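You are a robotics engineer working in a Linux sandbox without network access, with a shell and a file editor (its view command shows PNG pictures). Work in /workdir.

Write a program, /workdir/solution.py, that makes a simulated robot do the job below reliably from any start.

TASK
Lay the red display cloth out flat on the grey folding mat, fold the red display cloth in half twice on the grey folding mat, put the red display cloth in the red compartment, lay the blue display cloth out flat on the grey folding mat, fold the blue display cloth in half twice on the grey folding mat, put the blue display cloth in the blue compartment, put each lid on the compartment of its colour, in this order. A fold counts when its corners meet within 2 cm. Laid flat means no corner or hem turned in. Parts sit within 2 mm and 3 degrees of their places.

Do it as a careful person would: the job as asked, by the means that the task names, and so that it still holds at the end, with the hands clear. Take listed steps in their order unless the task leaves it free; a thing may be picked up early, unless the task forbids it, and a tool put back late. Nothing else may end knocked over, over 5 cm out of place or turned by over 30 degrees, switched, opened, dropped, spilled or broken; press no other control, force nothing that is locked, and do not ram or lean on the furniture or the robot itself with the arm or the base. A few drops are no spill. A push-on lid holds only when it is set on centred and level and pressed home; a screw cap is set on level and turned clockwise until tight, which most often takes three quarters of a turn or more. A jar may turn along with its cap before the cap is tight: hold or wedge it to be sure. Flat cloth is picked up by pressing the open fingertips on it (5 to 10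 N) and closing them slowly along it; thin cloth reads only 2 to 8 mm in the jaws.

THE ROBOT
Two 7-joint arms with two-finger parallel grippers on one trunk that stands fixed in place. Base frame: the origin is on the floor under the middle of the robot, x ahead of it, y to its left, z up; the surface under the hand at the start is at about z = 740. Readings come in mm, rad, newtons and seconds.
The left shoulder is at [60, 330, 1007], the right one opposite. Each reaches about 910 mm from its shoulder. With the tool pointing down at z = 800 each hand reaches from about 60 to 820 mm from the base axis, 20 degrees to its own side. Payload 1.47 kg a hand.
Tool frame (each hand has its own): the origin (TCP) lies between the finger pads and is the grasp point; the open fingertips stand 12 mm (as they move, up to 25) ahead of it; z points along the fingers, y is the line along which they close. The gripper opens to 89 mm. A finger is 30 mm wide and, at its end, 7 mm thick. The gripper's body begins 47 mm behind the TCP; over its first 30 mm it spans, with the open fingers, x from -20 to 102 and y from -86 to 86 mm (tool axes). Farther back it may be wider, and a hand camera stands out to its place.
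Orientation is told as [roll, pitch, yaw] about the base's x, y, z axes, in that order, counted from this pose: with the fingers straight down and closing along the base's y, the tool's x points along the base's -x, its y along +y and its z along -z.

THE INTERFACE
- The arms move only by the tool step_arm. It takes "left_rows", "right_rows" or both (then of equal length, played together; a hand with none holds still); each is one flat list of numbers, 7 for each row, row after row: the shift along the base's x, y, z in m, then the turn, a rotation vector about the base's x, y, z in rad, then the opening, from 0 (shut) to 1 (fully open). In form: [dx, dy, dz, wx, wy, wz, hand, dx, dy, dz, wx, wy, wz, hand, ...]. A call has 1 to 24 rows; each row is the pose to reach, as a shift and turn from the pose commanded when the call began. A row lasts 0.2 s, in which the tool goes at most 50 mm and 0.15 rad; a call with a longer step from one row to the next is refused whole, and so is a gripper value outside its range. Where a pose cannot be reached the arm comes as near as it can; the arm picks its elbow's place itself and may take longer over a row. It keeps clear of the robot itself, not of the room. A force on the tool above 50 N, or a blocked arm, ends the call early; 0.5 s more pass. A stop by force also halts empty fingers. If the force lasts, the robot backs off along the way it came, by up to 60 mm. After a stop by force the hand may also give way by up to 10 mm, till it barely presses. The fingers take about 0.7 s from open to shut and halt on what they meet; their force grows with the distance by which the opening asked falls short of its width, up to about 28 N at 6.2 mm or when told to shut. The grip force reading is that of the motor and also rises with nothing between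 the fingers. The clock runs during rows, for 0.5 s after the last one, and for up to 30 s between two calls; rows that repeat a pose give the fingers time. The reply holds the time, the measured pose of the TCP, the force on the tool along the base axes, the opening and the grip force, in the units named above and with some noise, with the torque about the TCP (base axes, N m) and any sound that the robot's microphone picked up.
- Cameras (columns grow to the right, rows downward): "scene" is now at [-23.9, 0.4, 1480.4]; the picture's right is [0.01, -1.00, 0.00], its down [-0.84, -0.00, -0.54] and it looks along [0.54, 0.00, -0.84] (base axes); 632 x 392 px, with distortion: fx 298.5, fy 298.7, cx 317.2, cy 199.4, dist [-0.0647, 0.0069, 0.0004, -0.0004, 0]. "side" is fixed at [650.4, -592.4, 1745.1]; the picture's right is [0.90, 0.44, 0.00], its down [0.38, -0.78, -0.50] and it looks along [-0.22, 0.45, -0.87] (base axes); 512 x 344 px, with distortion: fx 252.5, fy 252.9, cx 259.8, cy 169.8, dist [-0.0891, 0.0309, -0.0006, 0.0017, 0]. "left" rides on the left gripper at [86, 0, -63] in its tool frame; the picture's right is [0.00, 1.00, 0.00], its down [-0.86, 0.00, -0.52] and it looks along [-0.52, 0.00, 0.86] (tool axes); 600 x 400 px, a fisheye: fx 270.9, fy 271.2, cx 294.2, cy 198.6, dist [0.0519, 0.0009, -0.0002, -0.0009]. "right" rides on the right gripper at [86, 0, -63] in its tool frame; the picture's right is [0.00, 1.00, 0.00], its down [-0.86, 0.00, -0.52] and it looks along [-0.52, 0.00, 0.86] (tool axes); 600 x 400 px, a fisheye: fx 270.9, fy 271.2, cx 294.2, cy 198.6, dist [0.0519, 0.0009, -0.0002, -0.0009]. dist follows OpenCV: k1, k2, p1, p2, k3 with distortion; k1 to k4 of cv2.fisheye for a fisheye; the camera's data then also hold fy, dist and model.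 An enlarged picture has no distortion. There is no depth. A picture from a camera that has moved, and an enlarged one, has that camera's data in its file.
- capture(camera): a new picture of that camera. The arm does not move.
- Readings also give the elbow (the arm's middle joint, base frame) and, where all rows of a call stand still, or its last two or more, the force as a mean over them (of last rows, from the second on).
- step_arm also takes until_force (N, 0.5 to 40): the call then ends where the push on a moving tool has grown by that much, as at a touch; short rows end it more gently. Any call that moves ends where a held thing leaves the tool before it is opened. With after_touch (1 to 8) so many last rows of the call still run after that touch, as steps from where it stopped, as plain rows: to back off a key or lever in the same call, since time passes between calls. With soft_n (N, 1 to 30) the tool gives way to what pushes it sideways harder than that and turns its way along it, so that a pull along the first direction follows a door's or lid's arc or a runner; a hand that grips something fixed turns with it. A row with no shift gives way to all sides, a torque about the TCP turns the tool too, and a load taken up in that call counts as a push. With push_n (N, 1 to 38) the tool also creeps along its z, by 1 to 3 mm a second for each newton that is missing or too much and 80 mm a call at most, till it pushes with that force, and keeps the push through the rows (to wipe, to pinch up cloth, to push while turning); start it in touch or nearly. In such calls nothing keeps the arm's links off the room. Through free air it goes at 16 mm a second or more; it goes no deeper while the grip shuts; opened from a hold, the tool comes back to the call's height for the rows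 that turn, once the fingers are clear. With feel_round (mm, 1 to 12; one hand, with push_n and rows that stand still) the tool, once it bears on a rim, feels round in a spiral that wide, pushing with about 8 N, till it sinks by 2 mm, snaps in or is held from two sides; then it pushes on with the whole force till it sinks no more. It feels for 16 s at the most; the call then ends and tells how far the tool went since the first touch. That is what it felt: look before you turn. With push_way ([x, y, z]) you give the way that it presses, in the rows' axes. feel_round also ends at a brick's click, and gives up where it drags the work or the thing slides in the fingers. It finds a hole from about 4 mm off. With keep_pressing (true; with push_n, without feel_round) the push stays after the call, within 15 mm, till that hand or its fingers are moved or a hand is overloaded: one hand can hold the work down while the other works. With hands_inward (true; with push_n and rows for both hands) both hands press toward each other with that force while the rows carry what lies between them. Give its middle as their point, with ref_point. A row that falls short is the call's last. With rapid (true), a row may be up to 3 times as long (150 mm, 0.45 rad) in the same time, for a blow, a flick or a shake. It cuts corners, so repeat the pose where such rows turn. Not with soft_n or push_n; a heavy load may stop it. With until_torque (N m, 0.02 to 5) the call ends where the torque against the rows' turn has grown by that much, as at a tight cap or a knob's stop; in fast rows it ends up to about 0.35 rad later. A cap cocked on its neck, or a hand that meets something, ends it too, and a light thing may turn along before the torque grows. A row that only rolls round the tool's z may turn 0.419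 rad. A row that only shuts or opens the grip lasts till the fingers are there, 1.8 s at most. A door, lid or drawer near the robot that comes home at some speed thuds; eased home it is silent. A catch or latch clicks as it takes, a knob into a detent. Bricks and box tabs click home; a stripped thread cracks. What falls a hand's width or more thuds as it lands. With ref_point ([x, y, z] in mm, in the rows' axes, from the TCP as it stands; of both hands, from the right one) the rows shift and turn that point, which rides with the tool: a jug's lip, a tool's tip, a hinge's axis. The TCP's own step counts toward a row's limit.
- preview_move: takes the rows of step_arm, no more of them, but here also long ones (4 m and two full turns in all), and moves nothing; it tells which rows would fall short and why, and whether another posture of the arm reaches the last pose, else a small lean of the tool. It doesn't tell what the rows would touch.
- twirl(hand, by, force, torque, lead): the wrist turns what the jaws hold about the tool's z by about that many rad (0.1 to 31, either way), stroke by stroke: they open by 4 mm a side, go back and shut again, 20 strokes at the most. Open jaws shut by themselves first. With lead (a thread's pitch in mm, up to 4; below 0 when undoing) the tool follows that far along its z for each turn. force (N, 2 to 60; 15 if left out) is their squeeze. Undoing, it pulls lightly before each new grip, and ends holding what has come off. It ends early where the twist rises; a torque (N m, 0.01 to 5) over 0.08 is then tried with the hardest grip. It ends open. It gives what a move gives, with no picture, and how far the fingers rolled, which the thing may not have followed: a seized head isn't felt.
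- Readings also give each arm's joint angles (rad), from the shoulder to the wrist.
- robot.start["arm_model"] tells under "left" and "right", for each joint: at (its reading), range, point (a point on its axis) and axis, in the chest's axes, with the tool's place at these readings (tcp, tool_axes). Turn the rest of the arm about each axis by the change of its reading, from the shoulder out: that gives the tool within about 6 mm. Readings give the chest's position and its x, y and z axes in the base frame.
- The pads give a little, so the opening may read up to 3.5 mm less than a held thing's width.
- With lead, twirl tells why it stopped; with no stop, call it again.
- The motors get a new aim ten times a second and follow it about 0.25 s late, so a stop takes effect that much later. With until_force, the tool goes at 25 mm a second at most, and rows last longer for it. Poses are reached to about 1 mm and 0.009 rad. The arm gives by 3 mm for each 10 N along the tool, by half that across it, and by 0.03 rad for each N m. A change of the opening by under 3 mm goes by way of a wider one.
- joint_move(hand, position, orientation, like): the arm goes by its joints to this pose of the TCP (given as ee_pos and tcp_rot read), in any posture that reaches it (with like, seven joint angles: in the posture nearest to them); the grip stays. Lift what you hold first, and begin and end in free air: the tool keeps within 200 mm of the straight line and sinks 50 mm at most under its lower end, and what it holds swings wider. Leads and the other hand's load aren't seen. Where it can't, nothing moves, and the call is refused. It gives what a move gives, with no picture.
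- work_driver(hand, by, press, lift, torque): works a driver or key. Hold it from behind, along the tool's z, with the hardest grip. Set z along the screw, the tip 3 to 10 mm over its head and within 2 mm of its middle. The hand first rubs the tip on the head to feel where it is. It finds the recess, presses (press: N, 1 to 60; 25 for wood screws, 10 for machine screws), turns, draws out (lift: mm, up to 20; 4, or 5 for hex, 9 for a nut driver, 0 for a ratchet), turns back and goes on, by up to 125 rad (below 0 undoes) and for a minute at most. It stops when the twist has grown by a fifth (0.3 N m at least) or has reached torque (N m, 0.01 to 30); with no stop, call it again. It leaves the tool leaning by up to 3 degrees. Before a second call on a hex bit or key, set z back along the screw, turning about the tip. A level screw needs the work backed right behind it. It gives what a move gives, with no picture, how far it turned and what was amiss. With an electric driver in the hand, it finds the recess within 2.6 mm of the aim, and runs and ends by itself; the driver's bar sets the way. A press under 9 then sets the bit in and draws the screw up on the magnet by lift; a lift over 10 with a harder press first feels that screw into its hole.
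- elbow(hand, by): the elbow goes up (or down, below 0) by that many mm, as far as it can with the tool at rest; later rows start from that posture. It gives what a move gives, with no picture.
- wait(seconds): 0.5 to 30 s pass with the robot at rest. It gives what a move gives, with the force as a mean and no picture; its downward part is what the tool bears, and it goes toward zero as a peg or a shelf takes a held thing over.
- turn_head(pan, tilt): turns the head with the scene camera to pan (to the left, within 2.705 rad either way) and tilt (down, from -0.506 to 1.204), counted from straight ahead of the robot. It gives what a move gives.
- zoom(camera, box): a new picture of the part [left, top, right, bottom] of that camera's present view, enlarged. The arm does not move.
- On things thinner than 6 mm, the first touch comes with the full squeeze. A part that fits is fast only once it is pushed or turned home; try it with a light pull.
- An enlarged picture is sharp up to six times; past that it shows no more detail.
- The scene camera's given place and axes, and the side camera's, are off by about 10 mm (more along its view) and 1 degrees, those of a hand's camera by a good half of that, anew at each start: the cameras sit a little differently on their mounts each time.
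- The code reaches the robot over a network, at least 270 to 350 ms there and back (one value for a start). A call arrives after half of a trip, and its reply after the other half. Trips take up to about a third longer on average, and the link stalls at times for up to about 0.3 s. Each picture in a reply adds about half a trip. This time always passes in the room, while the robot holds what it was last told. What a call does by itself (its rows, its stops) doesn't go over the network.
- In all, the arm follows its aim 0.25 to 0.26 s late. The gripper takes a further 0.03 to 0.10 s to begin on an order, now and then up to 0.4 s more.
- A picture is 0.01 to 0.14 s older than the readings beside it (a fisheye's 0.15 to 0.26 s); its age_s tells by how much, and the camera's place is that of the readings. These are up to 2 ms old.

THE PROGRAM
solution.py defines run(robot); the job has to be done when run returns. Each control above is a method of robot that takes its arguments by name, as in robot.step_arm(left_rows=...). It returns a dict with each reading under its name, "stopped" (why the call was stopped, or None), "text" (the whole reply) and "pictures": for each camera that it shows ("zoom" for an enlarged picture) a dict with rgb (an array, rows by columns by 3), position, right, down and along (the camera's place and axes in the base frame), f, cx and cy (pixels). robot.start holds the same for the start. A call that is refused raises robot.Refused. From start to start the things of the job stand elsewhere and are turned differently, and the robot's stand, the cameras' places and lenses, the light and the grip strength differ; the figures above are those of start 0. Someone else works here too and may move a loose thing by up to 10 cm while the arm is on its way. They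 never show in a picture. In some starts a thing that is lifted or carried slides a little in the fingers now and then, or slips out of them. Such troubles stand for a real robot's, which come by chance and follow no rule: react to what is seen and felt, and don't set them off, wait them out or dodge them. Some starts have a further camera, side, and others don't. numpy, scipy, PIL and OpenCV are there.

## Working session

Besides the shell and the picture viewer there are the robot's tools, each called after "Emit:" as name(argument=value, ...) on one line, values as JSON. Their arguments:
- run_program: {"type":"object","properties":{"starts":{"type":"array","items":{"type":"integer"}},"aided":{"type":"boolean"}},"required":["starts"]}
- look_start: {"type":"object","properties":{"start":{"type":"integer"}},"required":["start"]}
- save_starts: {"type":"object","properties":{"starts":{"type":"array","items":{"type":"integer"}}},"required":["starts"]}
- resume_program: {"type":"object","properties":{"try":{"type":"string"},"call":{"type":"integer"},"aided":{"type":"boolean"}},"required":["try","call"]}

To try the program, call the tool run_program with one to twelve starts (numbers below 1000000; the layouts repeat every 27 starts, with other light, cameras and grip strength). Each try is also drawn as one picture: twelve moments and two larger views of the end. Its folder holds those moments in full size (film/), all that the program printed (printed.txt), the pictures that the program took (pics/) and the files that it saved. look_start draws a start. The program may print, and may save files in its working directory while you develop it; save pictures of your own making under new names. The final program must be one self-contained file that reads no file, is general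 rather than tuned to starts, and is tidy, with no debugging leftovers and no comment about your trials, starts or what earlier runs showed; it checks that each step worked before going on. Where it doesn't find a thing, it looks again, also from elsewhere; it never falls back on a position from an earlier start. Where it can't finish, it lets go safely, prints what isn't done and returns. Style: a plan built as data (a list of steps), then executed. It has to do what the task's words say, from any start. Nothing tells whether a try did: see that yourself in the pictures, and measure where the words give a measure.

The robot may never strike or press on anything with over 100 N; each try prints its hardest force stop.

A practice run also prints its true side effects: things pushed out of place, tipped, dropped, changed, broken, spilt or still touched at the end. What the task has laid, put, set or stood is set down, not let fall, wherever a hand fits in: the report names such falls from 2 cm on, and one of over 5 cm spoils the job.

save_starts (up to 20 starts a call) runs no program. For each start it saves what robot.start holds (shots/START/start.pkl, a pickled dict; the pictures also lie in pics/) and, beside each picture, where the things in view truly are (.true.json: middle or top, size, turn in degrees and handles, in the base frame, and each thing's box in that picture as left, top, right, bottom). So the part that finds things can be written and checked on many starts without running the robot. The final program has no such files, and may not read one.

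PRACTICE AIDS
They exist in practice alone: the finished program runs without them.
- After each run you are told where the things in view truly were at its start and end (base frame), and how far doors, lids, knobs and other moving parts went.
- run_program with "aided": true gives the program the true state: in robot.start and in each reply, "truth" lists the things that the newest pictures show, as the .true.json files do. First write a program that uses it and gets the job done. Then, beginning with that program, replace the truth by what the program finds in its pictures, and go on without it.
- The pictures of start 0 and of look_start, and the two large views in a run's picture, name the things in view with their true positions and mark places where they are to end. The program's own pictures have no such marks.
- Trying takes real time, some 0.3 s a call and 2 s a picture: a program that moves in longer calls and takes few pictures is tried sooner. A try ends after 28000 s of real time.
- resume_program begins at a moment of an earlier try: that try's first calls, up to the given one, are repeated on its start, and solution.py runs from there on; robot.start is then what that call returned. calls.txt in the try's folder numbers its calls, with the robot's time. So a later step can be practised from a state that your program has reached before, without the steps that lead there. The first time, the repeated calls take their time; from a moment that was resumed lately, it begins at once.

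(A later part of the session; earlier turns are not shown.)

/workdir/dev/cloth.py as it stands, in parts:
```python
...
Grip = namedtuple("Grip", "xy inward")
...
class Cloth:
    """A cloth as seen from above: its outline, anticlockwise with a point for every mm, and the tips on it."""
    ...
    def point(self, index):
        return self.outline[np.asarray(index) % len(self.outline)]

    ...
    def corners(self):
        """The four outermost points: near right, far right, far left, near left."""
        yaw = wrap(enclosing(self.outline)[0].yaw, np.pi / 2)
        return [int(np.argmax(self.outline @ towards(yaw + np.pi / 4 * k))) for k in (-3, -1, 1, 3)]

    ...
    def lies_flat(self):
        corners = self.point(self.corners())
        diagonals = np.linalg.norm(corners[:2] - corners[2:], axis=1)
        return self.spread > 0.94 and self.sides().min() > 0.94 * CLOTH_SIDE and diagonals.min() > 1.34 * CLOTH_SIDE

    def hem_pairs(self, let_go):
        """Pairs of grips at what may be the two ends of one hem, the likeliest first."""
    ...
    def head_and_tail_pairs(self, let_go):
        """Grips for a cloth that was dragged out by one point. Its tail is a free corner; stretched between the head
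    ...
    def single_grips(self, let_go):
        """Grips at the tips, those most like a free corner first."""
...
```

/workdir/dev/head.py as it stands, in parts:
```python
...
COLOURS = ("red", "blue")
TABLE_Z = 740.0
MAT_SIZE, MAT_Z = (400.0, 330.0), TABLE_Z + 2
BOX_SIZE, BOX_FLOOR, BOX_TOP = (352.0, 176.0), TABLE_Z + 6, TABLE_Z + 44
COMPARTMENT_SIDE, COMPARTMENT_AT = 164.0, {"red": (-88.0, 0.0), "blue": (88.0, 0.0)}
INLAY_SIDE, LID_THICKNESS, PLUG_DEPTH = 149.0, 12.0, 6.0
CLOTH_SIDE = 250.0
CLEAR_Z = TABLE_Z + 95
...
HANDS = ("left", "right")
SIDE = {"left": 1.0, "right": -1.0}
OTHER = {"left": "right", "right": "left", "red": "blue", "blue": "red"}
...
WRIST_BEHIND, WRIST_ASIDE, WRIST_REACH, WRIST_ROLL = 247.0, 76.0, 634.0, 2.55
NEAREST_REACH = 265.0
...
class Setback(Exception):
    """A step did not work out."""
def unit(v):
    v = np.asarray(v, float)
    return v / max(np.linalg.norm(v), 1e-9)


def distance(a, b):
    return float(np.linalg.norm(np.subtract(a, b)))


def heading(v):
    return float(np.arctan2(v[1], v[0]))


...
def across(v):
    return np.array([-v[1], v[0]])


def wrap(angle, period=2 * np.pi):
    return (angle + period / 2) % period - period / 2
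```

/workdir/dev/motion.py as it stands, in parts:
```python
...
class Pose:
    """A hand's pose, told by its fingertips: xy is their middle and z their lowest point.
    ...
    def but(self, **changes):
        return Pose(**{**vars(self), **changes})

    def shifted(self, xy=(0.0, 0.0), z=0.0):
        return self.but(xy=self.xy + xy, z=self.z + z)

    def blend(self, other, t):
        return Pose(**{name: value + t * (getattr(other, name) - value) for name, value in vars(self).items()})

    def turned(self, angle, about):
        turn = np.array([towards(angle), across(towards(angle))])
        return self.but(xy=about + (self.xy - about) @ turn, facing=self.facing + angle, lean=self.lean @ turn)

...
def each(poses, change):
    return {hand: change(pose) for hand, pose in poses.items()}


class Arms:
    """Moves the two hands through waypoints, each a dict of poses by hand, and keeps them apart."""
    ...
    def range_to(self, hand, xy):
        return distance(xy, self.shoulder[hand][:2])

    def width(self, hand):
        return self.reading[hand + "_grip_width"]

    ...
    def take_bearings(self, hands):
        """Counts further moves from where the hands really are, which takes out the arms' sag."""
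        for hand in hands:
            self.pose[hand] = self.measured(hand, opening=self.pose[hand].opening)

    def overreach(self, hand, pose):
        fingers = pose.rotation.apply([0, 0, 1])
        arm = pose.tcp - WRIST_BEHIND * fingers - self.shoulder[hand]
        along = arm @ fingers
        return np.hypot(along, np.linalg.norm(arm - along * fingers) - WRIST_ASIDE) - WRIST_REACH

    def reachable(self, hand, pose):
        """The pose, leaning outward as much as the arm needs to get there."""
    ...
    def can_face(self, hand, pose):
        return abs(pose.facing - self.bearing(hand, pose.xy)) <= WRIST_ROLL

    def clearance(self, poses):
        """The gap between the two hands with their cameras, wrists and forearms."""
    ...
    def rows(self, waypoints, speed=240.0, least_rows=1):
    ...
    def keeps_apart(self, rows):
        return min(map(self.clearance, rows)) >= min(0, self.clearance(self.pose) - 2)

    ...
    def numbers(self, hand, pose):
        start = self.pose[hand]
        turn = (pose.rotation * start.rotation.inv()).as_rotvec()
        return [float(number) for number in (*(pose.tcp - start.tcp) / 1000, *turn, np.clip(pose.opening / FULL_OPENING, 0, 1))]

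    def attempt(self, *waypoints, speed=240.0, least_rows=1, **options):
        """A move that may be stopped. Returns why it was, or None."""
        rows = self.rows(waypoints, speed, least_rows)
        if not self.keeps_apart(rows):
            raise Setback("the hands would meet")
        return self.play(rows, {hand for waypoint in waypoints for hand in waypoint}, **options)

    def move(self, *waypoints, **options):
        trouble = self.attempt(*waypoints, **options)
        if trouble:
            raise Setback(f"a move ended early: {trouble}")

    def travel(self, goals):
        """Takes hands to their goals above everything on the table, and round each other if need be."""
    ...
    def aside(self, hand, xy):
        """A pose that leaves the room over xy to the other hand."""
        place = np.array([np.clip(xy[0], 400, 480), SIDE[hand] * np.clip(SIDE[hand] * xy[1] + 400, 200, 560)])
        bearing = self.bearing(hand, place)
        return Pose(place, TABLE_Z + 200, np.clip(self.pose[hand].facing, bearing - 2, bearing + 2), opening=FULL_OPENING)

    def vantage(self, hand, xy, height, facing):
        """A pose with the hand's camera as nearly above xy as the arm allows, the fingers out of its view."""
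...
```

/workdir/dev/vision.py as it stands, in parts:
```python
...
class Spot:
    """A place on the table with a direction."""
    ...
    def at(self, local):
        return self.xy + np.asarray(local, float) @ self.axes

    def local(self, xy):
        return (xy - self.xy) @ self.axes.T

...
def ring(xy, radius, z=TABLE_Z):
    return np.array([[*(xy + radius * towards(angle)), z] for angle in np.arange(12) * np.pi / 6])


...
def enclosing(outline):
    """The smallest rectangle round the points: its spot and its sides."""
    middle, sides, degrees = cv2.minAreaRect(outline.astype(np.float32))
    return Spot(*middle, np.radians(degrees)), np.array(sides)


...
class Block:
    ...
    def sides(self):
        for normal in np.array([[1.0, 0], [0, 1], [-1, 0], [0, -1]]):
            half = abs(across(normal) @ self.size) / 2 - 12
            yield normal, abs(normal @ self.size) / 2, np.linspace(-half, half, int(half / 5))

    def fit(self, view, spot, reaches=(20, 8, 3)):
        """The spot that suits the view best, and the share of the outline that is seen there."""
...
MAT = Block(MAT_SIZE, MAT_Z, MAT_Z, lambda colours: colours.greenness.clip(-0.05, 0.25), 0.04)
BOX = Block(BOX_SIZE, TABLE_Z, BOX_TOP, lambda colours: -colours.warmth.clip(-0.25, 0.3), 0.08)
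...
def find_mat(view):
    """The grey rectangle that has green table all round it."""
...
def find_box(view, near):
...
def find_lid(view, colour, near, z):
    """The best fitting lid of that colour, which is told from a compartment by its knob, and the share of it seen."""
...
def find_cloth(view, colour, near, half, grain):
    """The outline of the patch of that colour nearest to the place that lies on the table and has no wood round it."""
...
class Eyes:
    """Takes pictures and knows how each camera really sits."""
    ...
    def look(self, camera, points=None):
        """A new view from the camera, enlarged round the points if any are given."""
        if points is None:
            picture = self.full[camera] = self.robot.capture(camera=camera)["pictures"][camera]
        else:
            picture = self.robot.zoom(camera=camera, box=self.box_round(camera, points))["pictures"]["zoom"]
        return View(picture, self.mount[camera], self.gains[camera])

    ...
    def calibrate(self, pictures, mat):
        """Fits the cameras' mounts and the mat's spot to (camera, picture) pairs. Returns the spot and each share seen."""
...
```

View /workdir/pics/m.png

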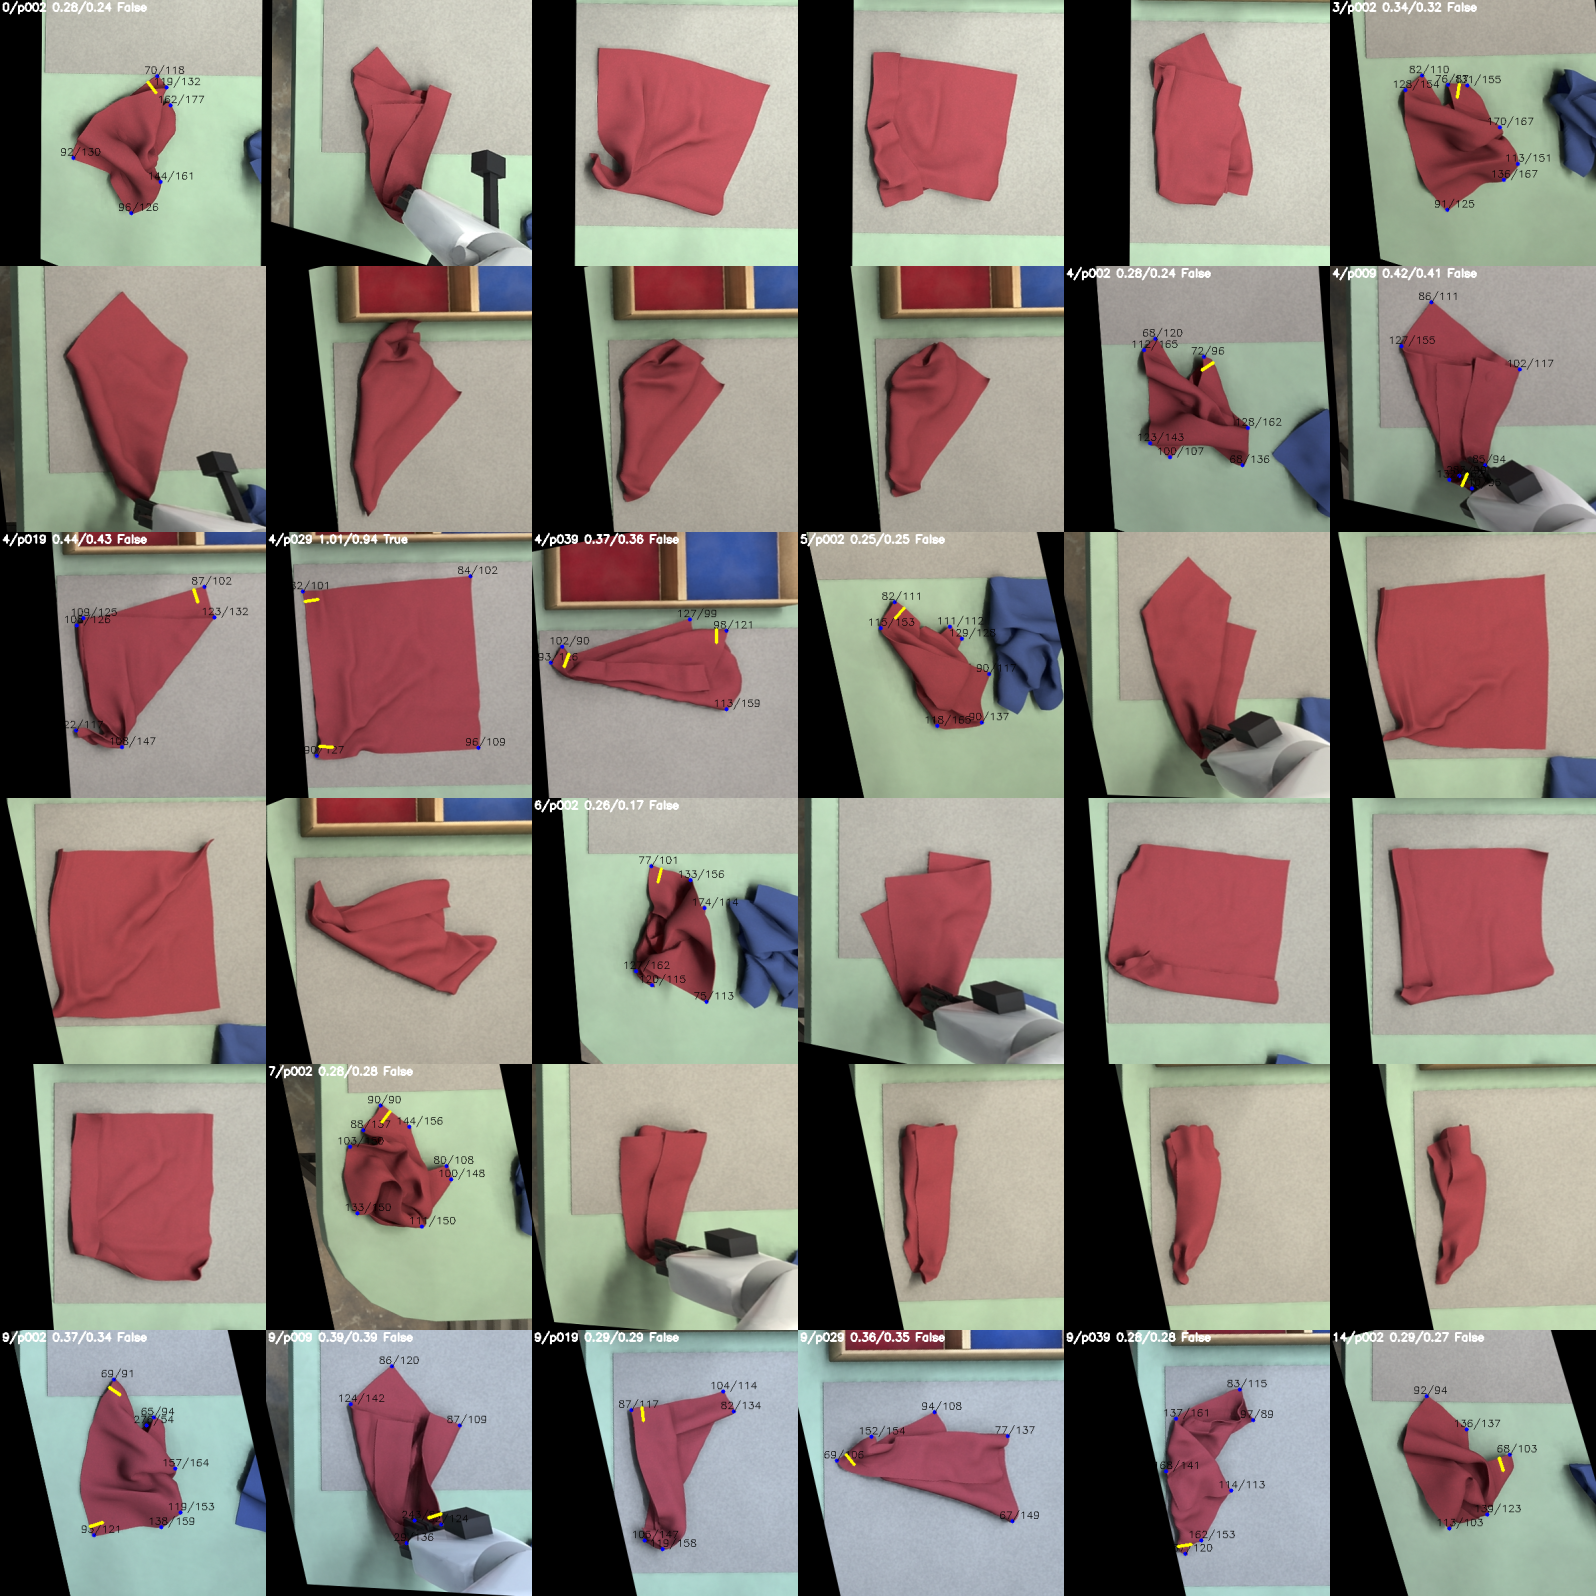

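```bash
cd /workdir; cat > dev/job.py <<'EOF'


# ---------------------------------------------------------------- the steps

HEAD_TURNS = ((0.0, 0.0), (0.45, 0.0), (-0.45, 0.0), (0.0, -0.3))
PINCH_DEPTH, PINCH_MARGIN, PINCH_PRESS = 20.0, 12.0, 2.0
EMPTY_WIDTH = 0.6
RELEASE_LEAN = 0.6
FOLD_ARC = ((0.08, 30, 0.0), (0.3, 72, 0.2), (0.55, 86, 0.5), (0.8, 55, 0.8), (1.0, 8, 1.0))
FOLD_WAY = 1
FOLD_AT = 0.45
FLATTEN_ROUNDS = 14


class Job:
    """The steps of the plan. Each one checks its result and raises Setback if that isn't right."""

    def __init__(self, robot):
        self.robot = robot
        self.arms = Arms(robot)
        self.eyes = Eyes(robot, self.arms)
        self.mat = self.box = self.work = self.cloth = None
        self.cloth_outline = {}

    # Finding things

    def head_views(self, xy):
        """Views from the head, the first one aimed at xy and the others round it."""
        for pan, tilt in HEAD_TURNS:
            aim = np.array([heading(xy) + pan, min(np.arctan2(740, np.linalg.norm(xy)), 1.15) + tilt])
            if distance(aim, self.arms.reading["head pan, tilt"]) > 0.1:
                self.arms.reading = self.robot.turn_head(pan=float(aim[0]), tilt=float(aim[1]))
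            yield self.eyes.look("scene")

    def overviews(self, xy):
        """Wide views of the table round xy: from the head, then from the nearer hand."""
        yield from self.head_views(self.mat.xy)
        hand = min(HANDS, key=lambda hand: self.arms.range_to(hand, xy))
        for facing in (-0.8, 0.8):
            yield self.look_down(xy, hand=hand, height=450, facing=self.arms.bearing(hand, xy) + facing)

    def look_down(self, xy, radius=None, hand=None, height=410, facing=None):
        arms = self.arms
        hand = hand or min(HANDS, key=lambda hand: arms.range_to(hand, xy))
        if facing is None:
            facing = np.clip(arms.pose[hand].facing, arms.bearing(hand, xy) - 1.8, arms.bearing(hand, xy) + 1.8)
        arms.travel({hand: arms.vantage(hand, xy, height, facing), OTHER[hand]: arms.aside(OTHER[hand], xy)})
        return self.eyes.look(hand, ring(xy, radius) if radius else None)

    def survey(self):
        """Finds the mat and uses it to true up the cameras and the fingertips' height."""
        arms = self.arms
        ahead = np.array([540.0, 0.0])
        arms.travel({hand: arms.aside(hand, ahead).shifted(z=100) for hand in HANDS})
        for view in self.head_views(ahead):
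            mat = find_mat(view)
            if mat:
                break
        else:
            raise Setback("the mat is not to be seen")
        pictures = [("scene", self.eyes.look("scene", ring(mat.xy, 290)).picture)]
        for hand in HANDS:
            bearing = arms.bearing(hand, mat.xy)
            for facing in bearing + np.sign(arms.pose[hand].facing - bearing) * np.array([2.0, 0.0, -2.0]):
                pictures.append((hand, self.look_down(mat.xy, 260, hand, facing=facing).picture))
        self.mat, seen = self.eyes.calibrate(pictures, mat)
        if min(seen) < 0.3:
            raise Setback("the cameras do not agree about the mat")
        self.work = Spot(*self.mat.at(np.clip(self.mat.local((480, 0)), (-45, -10), (45, 5))), self.mat.yaw)
        hover = {hand: Pose(self.work.at((-60, SIDE[hand] * 95)), MAT_Z + 12, SIDE[hand] * 1.4, opening=30) for hand in HANDS}
        arms.travel(hover)
        for hand, pose in hover.items():
            if not arms.attempt({hand: pose.shifted(z=-24)}, speed=8, until_force=3):
                raise Setback("the mat was not felt")
            arms.height_error[hand] += arms.pose[hand].z - MAT_Z
            arms.take_bearings([hand])
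            arms.move({hand: pose})

    def search_cloth(self, colour):
        self.arms.travel({hand: self.arms.aside(hand, self.mat.xy).shifted(z=130) for hand in HANDS})
        for view in self.overviews(self.mat.at((0, 250))):
            found = {each_colour: find_cloth(view, each_colour, self.mat.xy, 600, 3) for each_colour in COLOURS}
            self.cloth_outline.update({name: outline for name, outline in found.items() if outline is not None})
            if found[colour] is not None:
                return found[colour].mean(axis=0)
        raise Setback(f"the {colour} cloth is not to be seen")

    def see_cloth(self, colour, near=None, radius=215):
        """Looks at the cloth from above, and searches for it if it is not wholly within the radius."""
        for _ in range(4):
            near = self.search_cloth(colour) if near is None else near
            view = self.look_down(near, radius)
            outline = find_cloth(view, colour, near, radius + 20, 1)
            if outline is not None and np.linalg.norm(outline - near, axis=1).max() < radius:
                self.cloth_outline[colour], self.cloth = outline, Cloth(outline)
                return self.cloth
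            near, radius = None if outline is None else enclosing(outline)[0].xy, 230
        raise Setback(f"the {colour} cloth is not to be seen as a whole")

    def see_box(self):
        """Measures the box from above, and searches for it if it is not where it was."""
        for _ in range(3):
            if self.box is None:
                self.arms.travel({hand: self.arms.aside(hand, self.mat.at((0, -150))).shifted(z=130) for hand in HANDS})
                sights = (find_box(view, self.mat.xy) for view in self.overviews(self.mat.at((0, -280))))
                self.box = next((box for box, seen in sights if seen > 0.55), None)
            if self.box:
                view = self.look_down(self.box.xy, 230, "right", 380, self.facing_along("right", self.box.xy, self.box.yaw + np.pi / 2))
                box, seen = BOX.fit(view, self.box)
                self.box = box if seen > 0.65 else None
            if self.box:
                return self.box
        raise Setback("the box is not to be seen")

    def facing_along(self, hand, xy, direction):
        bearing = self.arms.bearing(hand, xy)
        options = [facing for facing in direction + np.pi * np.arange(-3, 4) if abs(facing - bearing) < WRIST_ROLL - 0.3]
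        return min(options, key=lambda facing: abs(facing - self.arms.pose[hand].facing))

    # Handling cloth

    def ground(self, xy):
        return MAT_Z if (np.abs(self.mat.local(xy)) < MAT.size / 2 + 22).all() else TABLE_Z

    def astride(self, grip, facing, depth=PINCH_DEPTH):
        """The pose with one finger on the cloth and the other beside its hem."""
        xy = grip.xy + grip.inward * (depth - PINCH_MARGIN) / 2
        facing += wrap(heading(grip.inward) + np.pi / 2 - facing, np.pi)
        return Pose(xy, self.ground(xy), facing, 0.05 * grip.inward, depth + PINCH_MARGIN)

    def effort(self, hand, pose):
        """How awkward a pose on the table is for the arm; infinite if it is too much so."""
        over = self.arms.overreach(hand, pose)
        fits = over < 150 and self.arms.range_to(hand, pose.xy) > NEAREST_REACH and self.arms.can_face(hand, pose)
        return max(over, 0) / 40 if fits else np.inf

    def deal_out(self, grips):
        """Gives the grips to the hands. Returns the grips and poses by hand, or None if the arms can't take them."""
        options = []
        if len(grips) == 1:
            for hand, extra in (("left", 0), ("right", 4)):
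                pose = self.astride(grips[0], self.facing_along(hand, grips[0].xy, heading(grips[0].inward) + np.pi / 2))
                options.append((self.effort(hand, pose) + extra, {hand: grips[0]}, {hand: pose}))
        for (left, right), cameras_out in product(permutations(grips, 2), product((1, -1), repeat=2)):
            turn = wrap(heading(left.xy - right.xy) - np.pi / 2)
            dealt = {"left": left, "right": right}
            poses = {hand: self.astride(dealt[hand], turn + out * SIDE[hand] * np.pi / 2) for hand, out in zip(HANDS, cameras_out)}
            if abs(turn) < 2.0 and self.arms.clearance(poses) > 14:
                options.append((abs(turn) - 0.3 * sum(cameras_out) + sum(map(self.effort, poses, poses.values())), dealt, poses))
        effort, *best = min(options, key=lambda option: option[0], default=(np.inf,))
        return best if effort < np.inf else None

    def pinch(self, grips, poses):
        """Presses one finger on the cloth and sweeps the hem up against it with the other."""
        arms = self.arms
        arms.travel(each(poses, lambda pose: pose.shifted(z=14)))
        arms.take_bearings(poses)
        pressed = each(poses, lambda pose: pose.shifted(z=-PINCH_PRESS))
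        shut = {hand: pose.shifted(grips[hand].inward * pose.opening / 2).but(opening=0) for hand, pose in pressed.items()}
        arms.move(pressed, shut, least_rows=4)
        arms.move({hand: pose.shifted(grips[hand].inward * 6, 22) for hand, pose in shut.items()}, speed=80)
        self.check_holding(poses)

    def check_holding(self, hands):
        if min(map(self.arms.width, hands)) < EMPTY_WIDTH:
            raise Setback("the cloth is not in the fingers")

    def release(self, hands, away, opening=40):
        """Opens the fingers while backing off the hem, so that it settles outward."""
        self.check_holding(hands)
        opened = {hand: self.arms.pose[hand].shifted(away * opening / 3).but(opening=opening) for hand in hands}
        self.arms.move(opened, each(opened, lambda pose: pose.shifted(away * opening / 2, 25)), least_rows=3)

    def let_go(self):
        """Sets down whatever cloth the hands still hold, and opens them."""
        arms = self.arms
        for hand in HANDS:
            pose = arms.pose[hand]
            if pose.opening == 0 and arms.width(hand) >= EMPTY_WIDTH:
                arms.attempt({hand: pose.but(z=min(pose.z, CLEAR_Z))})
                arms.attempt({hand: pose.but(z=MAT_Z + 8)}, speed=60)
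        arms.attempt(each(arms.pose, lambda pose: pose.but(opening=max(pose.opening, 45)).shifted(z=3)), least_rows=3)

    # Laying out flat

    def lay_flat(self, colour):
        """Hangs the cloth from ever better grips and drags it down on the mat till it lies flat."""
        near, let_go, best, stalls = None, [], 0.0, 0
        for _ in range(FLATTEN_ROUNDS):
            cloth = self.see_cloth(colour, near)
            if cloth.lies_flat() and self.on_mat(cloth):
                return
            stalls = stalls + 1 if len(let_go) == 2 and cloth.spread < min(best + 0.05, 0.85) else 0
            best = max(best, cloth.spread) if len(let_go) == 2 else cloth.spread
            options = cloth.hem_pairs(let_go) if cloth.spread > (0.4 if len(let_go) == 2 else 0.52) and stalls < 2 else []
            options += cloth.head_and_tail_pairs(let_go) if len(let_go) == 1 else []
            dealt = next(filter(None, map(self.deal_out, options + cloth.single_grips(let_go))), None)
            if dealt is None:
                raise Setback(f"the {colour} cloth lies out of reach")
            try:
                self.pinch(*dealt)
                near, let_go = self.spread_out() if len(dealt[0]) == 2 else self.drag_out(colour, *dealt[0])
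            except Setback as setback:
                print(f"Trying again: {setback}.")
                near = np.mean([self.arms.pose[hand].xy for hand in dealt[0]] + [cloth.middle], axis=0)
                self.let_go()
        raise Setback(f"the {colour} cloth does not come flat")

    def on_mat(self, cloth):
        return (np.abs(self.mat.local(cloth.outline)) < MAT.size / 2).all()

    def drag_out(self, colour, hand):
        """Hangs the cloth from one hand and trails it across the mat. Returns its middle and where it was let go."""
        def crowding(lane):
            other = self.cloth_outline.get(OTHER[colour])
            room = np.inf if other is None else cdist(np.linspace(*lane, 9), other).min()
            return max(0, 120 - room) + max(0, self.arms.range_to(hand, lane[1]) - 680) + max(0, 330 - self.arms.range_to(hand, lane[0]))

        side = SIDE[hand]
        start, end = min(((self.mat.at((a, 65 + side * 195)), self.mat.at((b, 65 - side * 175)))
                          for a in (-60, -100, -140, -20, 20) for b in (-40, -90, -140)), key=crowding)
        way = unit(end - start)
        held = self.arms.pose[hand].but(lean=(0, 0))
        hanging = held.but(xy=start, z=MAT_Z + 1.5 * CLOTH_SIDE, facing=self.facing_along(hand, (start + end) / 2, heading(way) + np.pi / 2))
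        self.arms.move({hand: held.shifted(z=120)}, {hand: held.blend(hanging, 0.4).but(z=hanging.z)}, {hand: hanging})
        self.check_holding([hand])
        self.arms.move({hand: hanging.but(xy=start + 15 * way, z=hanging.z - 60)},
                       {hand: hanging.but(xy=end, z=MAT_Z + 8, lean=-0.1 * way)}, speed=220)
        self.release([hand], way)
        return end - 0.6 * CLOTH_SIDE * way, [end + 15 * way]

    def spread_out(self):
        """Stretches the cloth between the hands and trails it toward the robot. Returns as drag_out does."""
        arms, work = self.arms, self.work
        held = dict(arms.pose)
        middle, gap = (held["left"].xy + held["right"].xy) / 2, held["left"].xy - held["right"].xy
        turn, span = wrap(work.yaw + np.pi / 2 - heading(gap)), np.linalg.norm(gap) - 8
        facings = {hand: pose.facing + turn + wrap(work.yaw + np.pi / 2 - pose.facing - turn, np.pi) for hand, pose in held.items()}

        def abreast(ahead, height, lean=0.0):
            return {hand: Pose(work.at((ahead, SIDE[hand] * span / 2)), MAT_Z + height, facings[hand], lean * work.axes[0]) for hand in HANDS}

        def swung(t):
            frame = Spot(*(middle + t * (work.xy - middle)), work.yaw - (1 - t) * turn)
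            return {hand: held[hand].blend(pose, t).but(xy=frame.at((0, SIDE[hand] * span / 2)), z=pose.z - 200 * (1 - t) ** 2)
                    for hand, pose in abreast(0, 280).items()}

        arms.move(*map(swung, np.linspace(0, 1, 6)))
        self.check_holding(HANDS)
        span = 1.45 * CLOTH_SIDE
        arms.attempt(abreast(0, 280), speed=22, until_force=2.5)
        self.check_holding(HANDS)
        span = distance(arms.pose["left"].xy, arms.pose["right"].xy) - 8
        end = PINCH_DEPTH - CLOTH_SIDE / 2
        arms.move(abreast(10, 280), abreast(end + 300, 275), abreast(end + 285, 225), abreast(end + 55, 35, 0.8 * RELEASE_LEAN),
                  abreast(end, 4, RELEASE_LEAN), speed=200)
        self.release(HANDS, -work.axes[0])
        return work.at((-15, 0)), [work.at((end - 15, SIDE[hand] * (span / 2 + 15))) for hand in HANDS]

    # Folding

    def fold_over(self, grips, poses, goals):
        """Pinches a hem and carries it in an arc to the goals, given by hand."""
        self.pinch(grips, poses)
        held = {hand: self.arms.pose[hand] for hand in poses}
        way = unit(sum(goals[hand] - pose.xy for hand, pose in held.items()))
        self.arms.move(*({hand: pose.but(xy=pose.xy + t * (goals[hand] - pose.xy), z=MAT_Z + height, lean=-way * lean * RELEASE_LEAN)
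                          for hand, pose in held.items()} for t, height, lean in FOLD_ARC), speed=150)
        self.release(poses, way)

    def fold_once(self, colour):
        """Brings the far corners to the near ones."""
        near_right, far_right, far_left, near_left = self.cloth.point(self.cloth.corners())
        far_hem, near_hem = unit(far_left - far_right), unit(near_left - near_right)
        grips = {"left": Grip(far_left - 15 * far_hem, across(far_hem)), "right": Grip(far_right + 15 * far_hem, across(far_hem))}
        poses = {hand: self.astride(grip, SIDE[hand] * np.pi / 2) for hand, grip in grips.items()}
        half = distance(grips["left"].xy, grips["right"].xy) / 2
        middle = (near_left + near_right) / 2 - PINCH_DEPTH * across(near_hem)
        self.fold_over(grips, poses, {hand: middle + SIDE[hand] * half * near_hem for hand in HANDS})
        self.see_cloth(colour, middle - 42 * across(near_hem), 175)

    def fold_again(self, colour):
        """Brings one short side to the other."""
        near_right, far_right, far_left, near_left = self.cloth.point(self.cloth.corners())
        start, goal = (near_right + FOLD_AT * (far_right - near_right), near_left + FOLD_AT * (far_left - near_left))[::FOLD_WAY]
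        hand, way = "left" if FOLD_WAY > 0 else "right", unit(goal - start)
        grip = Grip(start, way)
        self.arms.travel({OTHER[hand]: self.arms.aside(OTHER[hand], start), hand: self.astride(grip, 0).shifted(z=100)})
        self.fold_over({hand: grip}, {hand: self.astride(grip, 0, 24)}, {hand: goal - 24 * way})
        self.see_cloth(colour, goal - 62 * way, 130)

    # Putting away

    def compartment(self, colour):
        return Spot(*self.box.at(COMPARTMENT_AT[colour]), self.box.yaw)

    def stow(self, colour):
        """Takes the folded cloth by the side next to the box and trails it in over the wall."""
        arms, hand = self.arms, "right"
        near_right, far_right, far_left, near_left = self.cloth.point(self.cloth.corners())
        self.see_box()
        grip = Grip((near_right + far_right) / 2, across(unit(far_right - near_right)))
        self.pinch({hand: grip}, {hand: self.astride(grip, 0, 26)})
        goal = self.compartment(colour)
        held = arms.pose[hand]

        def over(aside, z, lean=0.0):
            return {hand: Pose(goal.at((0, aside)), z, goal.yaw, lean * goal.axes[1])}

        arms.move({hand: held.but(z=MAT_Z + 130)}, over(150, MAT_Z + 130), speed=150)
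        self.check_holding([hand])
        arms.move(over(80, BOX_TOP + 70), over(10, BOX_TOP + 25, 0.1), over(-42, BOX_FLOOR + 6, 0.2), speed=100)
        self.check_holding([hand])
        opened = arms.pose[hand].but(opening=28).shifted(-2 * goal.axes[1])
        arms.move({hand: opened}, {hand: opened.shifted(z=60)}, least_rows=4)
        self.cloth_outline.pop(colour)
        self.see_box()

    # Lids

    def see_lid(self, colour):
        z = TABLE_Z + LID_THICKNESS
        for view in self.overviews(self.box.at((0, -230))):
            lid, seen = find_lid(view, colour, self.box.at((0, -150)), z)
            if seen > 0.4:
                lid, seen = find_lid(self.look_down(lid.xy, 170, "right", 300, self.arms.bearing("right", lid.xy)), colour, lid.xy, z)
                if seen > 0.6:
                    return lid
        raise Setback(f"the {colour} lid is not to be seen")

    def put_lid(self, colour):
        arms, hand = self.arms, "right"
        self.see_box()
        lid = self.see_lid(colour)
        top = TABLE_Z + LID_THICKNESS
        hover = arms.reachable(hand, Pose(lid.xy, top + 80, arms.bearing(hand, lid.xy), opening=60))
        arms.travel({hand: hover.but(z=top + 35)})
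        self.eyes.look(hand)
        arms.take_bearings([hand])
        grasp = hover.but(z=top + 4)
        arms.move({hand: grasp}, {hand: grasp.but(opening=0).shifted(z=0.5)}, least_rows=4)
        self.eyes.look(hand)
        goal = self.compartment(colour)
        up = hover.but(opening=0)
        above = up.turned(wrap(goal.yaw - lid.yaw, np.pi / 2), lid.xy).shifted(goal.xy - lid.xy)
        arms.move({hand: up}, {hand: above}, {hand: above.but(z=BOX_TOP + LID_THICKNESS + 14)}, speed=150)
        self.eyes.look(hand)
        self.eyes.look("scene", ring(goal.xy, 130, BOX_TOP))
        arms.take_bearings([hand])
        arms.move({hand: above.but(z=BOX_TOP + LID_THICKNESS + 9)})
        arms.attempt({hand: above.but(z=BOX_TOP - 4)}, speed=8, until_force=4)
        self.eyes.look(hand)
        opened = arms.pose[hand].but(opening=45).shifted(z=0.5)
        arms.move({hand: opened}, {hand: opened.shifted(z=50)}, least_rows=4)
        self.see_box()
EOF
cat > dev/spy.py <<'EOF'

# ---------------- development harness ----------------
import time as _time, pickle as _pickle, os as _os, traceback as _tb, sys as _sys
cv2.setNumThreads(1);np.set_printoptions(precision=2,suppress=True,linewidth=200)
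import signal as _signal, threading as _threading, builtins as _builtins
class Watchdog(BaseException): pass
def _alarm(*a): raise Watchdog()
_log=open('log.txt','w')
def print(*a,**k): _builtins.print(*a,file=_log,flush=True)
class Spy:
    def __init__(s,robot,limit=900):
        _signal.signal(_signal.SIGALRM,_alarm);_signal.alarm(limit)
        t=_threading.Timer(limit+90,lambda:_os._exit(3));t.daemon=True;t.start()
        s._r=robot;s.start=robot.start;s.Refused=robot.Refused;s.n=0;s.truth={};s.t0=_time.time();s.last=robot.start;s._truth(robot.start);s.job=None
        try: s.id=int(_os.getcwd().split('start')[-1].split('_')[0])
        except Exception: s.id=0
    def _truth(s,o):
        t=o.get('truth',[])
        if isinstance(t,dict): t=t['things']
        for x in t: s.truth[x['name']]=x
        return t
    def __getattr__(s,name):
        def f(**k):
            t=_time.time();o=getattr(s._r,name)(**k);s.n+=1
            opts={a:(round(b,2) if isinstance(b,float) else b) for a,b in k.items() if not a.endswith('_rows') and a!='box'}
            fr=_sys._getframe(1);who=[]
            while fr and len(who)<2:
                if isinstance(fr.f_locals.get('self'),Job) and not fr.f_code.co_name.startswith(('<','_')): who.append(fr.f_code.co_name)
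                fr=fr.f_back
            who='<'.join(who)
            line='#%d %s %s%s r%.0f t%s'%(s.n,who,'' if name=='step_arm' else name,list(opts.values()) or '',_time.time()-s.t0,o.get('time_s',''))
            if 'left_ee_pos' in o:
                s.last=o
                for h in('left','right'):
                    if h+'_rows' in k or k.get('hand')==h:
                        line+=' | %s n%d %s F%s w%.1f g%.0f j%.1f,%.1f,%.1f'%(h[0].upper(),len(k.get(h+'_rows',[]))//7,o[h+'_ee_pos'],[round(x) for x in o[h+'_ft_force']],o[h+'_grip_width'],o[h+'_grasp_force'],*o[h+'_joint angles'][4:])
                ex=[l for l in o['text'].split('\n') if not l.startswith(('left_','right_','chest','head','time_s','left joints','right joints'))]
                if ex: line+=' !! '+' / '.join(ex)
            print(line.replace(', ',','))
            if o.get('pictures'):
                tr=s._truth(o)
                for c,p in o['pictures'].items():
                    cam=k.get('camera','scene');j=s.job
                    cv2.imwrite('p%03d.png'%s.n,p['rgb'][:,:,::-1],[cv2.IMWRITE_PNG_COMPRESSION,1])
                    _pickle.dump(dict(pic={a:b for a,b in p.items() if a!='rgb'},cam=cam,who=who,truth=tr,mount=j and j.eyes.mount[cam],gains=j and j.eyes.gains[cam],mat=j and j.mat and j.mat.numbers(),box=j and j.box and j.box.numbers(),
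                                      reading={a:b for a,b in s.last.items() if a not in('pictures','truth','text')}),open('p%03d.pkl'%s.n,'wb'))
            return o
        return f
def _after(cls,name,fn):
    old=getattr(cls,name)
    def _new(self,*a,**k):
        r=old(self,*a,**k)
        try: fn(self,r,*a)
        except Exception: print(_tb.format_exc())
        return r
    setattr(cls,name,_new)
_looks=[]
def _save(): _pickle.dump(_looks,open('looks.pkl','wb'))
def _cl(self,c,colour,*a):
    t=self.robot.truth.get(colour+' display cloth',{});_looks.append(dict(n=self.robot.n,colour=colour,outline=c.outline,truth=t,grips={}));_save()
    print('   CLOTH',colour,'spread %.2f'%c.spread,'sides',c.sides().round(),'flat',c.lies_flat(),'TRUE',t.get('lies_open'),t.get('top_z'),np.array(t.get('own_corners',[]),int).tolist())
_after(Job,'see_cloth',_cl)
_old_pinch=Job.pinch
def _pinch(self,grips,poses,*a,**k):
    if _looks: _looks[-1]['grips']={h:tuple(g) for h,g in grips.items()};_save()
    try: return _old_pinch(self,grips,poses,*a,**k)
    finally:
        if _looks: _looks[-1]['widths']={h:self.arms.width(h) for h in grips};_save()
Job.pinch=_pinch
def _rel(self,name,key,spot):
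    t=self.robot.truth.get(name)
    return (spot.xy.round(1),round(np.degrees(spot.yaw),1)) if not t else ('err',(spot.xy-t[key][:2]).round(1),round(np.degrees(wrap(spot.yaw-np.radians(t['yaw']),np.pi/2)),1))
_after(Eyes,'calibrate',lambda self,r,*a:print('   CAL',*_rel(self,'grey folding mat','top',r[0]),np.round(r[1],2),{c:(m*[1,1,1,1e3,1e3,1e3]).round(1).tolist() for c,m in self.mount.items()}))
_after(Job,'survey',lambda self,r,*a:print('   HEIGHT',self.arms.height_error))
_after(Job,'see_box',lambda self,r,*a:print('   BOX',*_rel(self,'cloth box','centre',self.box)))
_after(Job,'see_lid',lambda self,r,c,*a:print('   LID',*_rel(self,c+' box lid','centre',r)))
_after(Job,'__init__',lambda self,r,robot:setattr(robot,'job',self))
EOF
cat > dev/exp3.py <<'EOF'
def run(robot):
    global FOLD_WAY, FLATTEN_ROUNDS
    r=Spy(robot,480);j=Job(r);FOLD_WAY=1 if r.id%2 else -1;FLATTEN_ROUNDS=7
    try:
        j.survey()
        if r.id in (0,1,2,3):
            for c in COLOURS:
                j.put_lid(c);print('   RESULT',r.truth[c+' box lid'],r.truth['cloth box'])
        else:
            for f in (j.lay_flat,j.fold_once,j.fold_again,j.stow): f('red')
    except BaseException: print(_tb.format_exc())
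EOF
cat > build.sh <<'EOF'
#!/bin/bash
cd /workdir; cat dev/head.py dev/motion.py dev/vision.py dev/cloth.py dev/job.py "$@" > solution.py; python3 -m py_compile solution.py && python3 -m pyflakes solution.py 2>/dev/null
EOF
chmod +x build.sh; ./build.sh dev/spy.py dev/exp3.py; python3 - <<'EOF'
import json,glob
for s in range(27):
    T={}
    for f in glob.glob(f'/workdir/shots/{s}/pics/*.true.json'):
        for t in json.load(open(f))['things']:T[t['name']]=t
    print(s,T['grey folding mat']['top'][:2],end='; ')
EOF
cd /tmp && python3 - <<'EOF'
import pickle,time
exec(''.join(open(f'/workdir/dev/{n}.py').read() for n in('head','motion','vision','cloth','job')))
class R: start=pickle.load(open('/workdir/shots/0/start.pkl','rb'))
A=Arms(R);print({h:vars(p) for h,p in A.pose.items()})
t=time.time();v=A.vantage('left',np.array([640,-114.]),410,1.0);print(vars(v),time.time()-t)
t=time.time();rows=A.rows([{'left':v,'right':A.aside('right',np.array([640,-114.]))}]);print(len(rows),time.time()-t,A.keeps_apart(rows),time.time()-t)
for h in HANDS:
  for xy in ([640,-114.],[440,86.],[640,86.],[440,-114.],[340,330.],[830,400.]):
    xy=np.array(xy);o=[]
    for f in(-2,0,2):
        try: v=A.vantage(h,xy,410,A.bearing(h,xy)+f);o.append((v.xy.round().tolist(),v.lean.round(2).tolist(),round(A.clearance({h:v,OTHER[h]:A.aside(OTHER[h],xy)}))))
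        except Setback: o.append(None)
    print(h,xy,o)
EOF
```

```text
0 [440.0, 86.0]; 1 [490.0, -64.0]; 2 [640.0, 86.0]; 3 [640.0, 36.0]; 4 [490.0, 86.0]; 5 [490.0, -64.0]; 6 [590.0, 36.0]; 7 [590.0, -14.0]; 8 [540.0, -14.0]; 9 [490.0, -14.0]; 10 [640.0, 86.0]; 11 [640.0, 86.0]; 12 [540.0, -14.0]; 13 [440.0, 86.0]; 14 [440.0, -114.0]; 15 [490.0, -114.0]; 16 [590.0, -64.0]; 17 [490.0, -14.0]; 18 [540.0, 86.0]; 19 [440.0, -114.0]; 20 [490.0, 36.0]; 21 [490.0, 36.0]; 22 [490.0, -14.0]; 23 [590.0, 36.0]; 24 [490.0, -14.0]; 25 [490.0, -14.0]; 26 [540.0, -14.0]; {'left': {'xy': array([391.9, 246.5]), 'z': 1067.0, 'facing': -3.141592653589793, 'lean': array([0., 0.]), 'opening': 88.8}, 'right': {'xy': array([382.2, -85.1]), 'z': 1047.9, 'facing': 3.141592653589793, 'lean': array([0., 0.]), 'opening': 88.8}}
{'xy': array([ 547.65674524, -116.71530799]), 'z': 1033.8550215265673, 'facing': 1.0, 'lean': array([0.34123364, 0.09017757]), 'opening': 89.0} 0.001088857650756836
30 0.008279561996459961 True 0.014586448669433594
left [ 640. -114.] [([606.0, -20.0], [0.01, -0.33], 368), ([594.0, -79.0], [0.22, -0.17], 297), ([540.0, -106.0], [0.32, 0.07], 216)]
left [440.  86.] [([489.0, 117.0], [-0.24, -0.15], 295), ([391.0, 117.0], [0.24, -0.15], 294), ([432.0, 29.0], [0.04, 0.28], 150)]
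left [640.  86.] [([641.0, 144.0], [-0.07, -0.25], 342), ([586.0, 109.0], [0.26, -0.11], 294), ([600.0, 45.0], [0.13, 0.22], 190)]
left [ 440. -114.] [([476.0, -75.0], [-0.21, -0.15], 293), ([402.0, -70.0], [0.18, -0.21], 280), ([396.0, -144.0], [0.18, 0.18], 134)]
left [340. 330.] [([364.0, 383.0], [-0.12, -0.25], 433), ([358.0, 330.0], [0.04, 0.0], 391), ([364.0, 277.0], [-0.12, 0.25], 290)]
left [830. 400.] [([725.0, 445.0], [0.28, -0.23], 533), ([758.0, 393.0], [0.33, 0.03], 455), ([735.0, 336.0], [0.23, 0.28], 366)]
right [ 640. -114.] [([601.0, -71.0], [0.12, -0.23], 190), ([586.0, -134.0], [0.26, 0.1], 295), ([639.0, -172.0], [-0.06, 0.25], 344)]
right [440.  86.] [([407.0, 128.0], [0.14, -0.22], 127), ([401.0, 43.0], [0.19, 0.21], 285), ([485.0, 57.0], [-0.23, 0.12], 284)]
right [640.  86.] [([553.0, 90.0], [0.29, -0.11], 214), ([593.0, 52.0], [0.23, 0.16], 296), ([616.0, 2.0], [-0.01, 0.3], 357)]
right [ 440. -114.] [([435.0, -56.0], [0.02, -0.28], 148), ([390.0, -143.0], [0.24, 0.14], 292), ([487.0, -148.0], [-0.23, 0.16], 299)]
right [340. 330.] [([263.0, 288.0], [0.3, 0.06], 91), ([317.0, 277.0], [0.11, 0.26], 85), ([363.0, 246.0], [-0.17, 0.25], 158)]
right [830. 400.] [([578.0, 240.0], [0.63, 0.25], 165), ([671.0, 249.0], [0.56, 0.53], 215), ([657.0, 157.0], [0.28, 0.62], 311)]
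```

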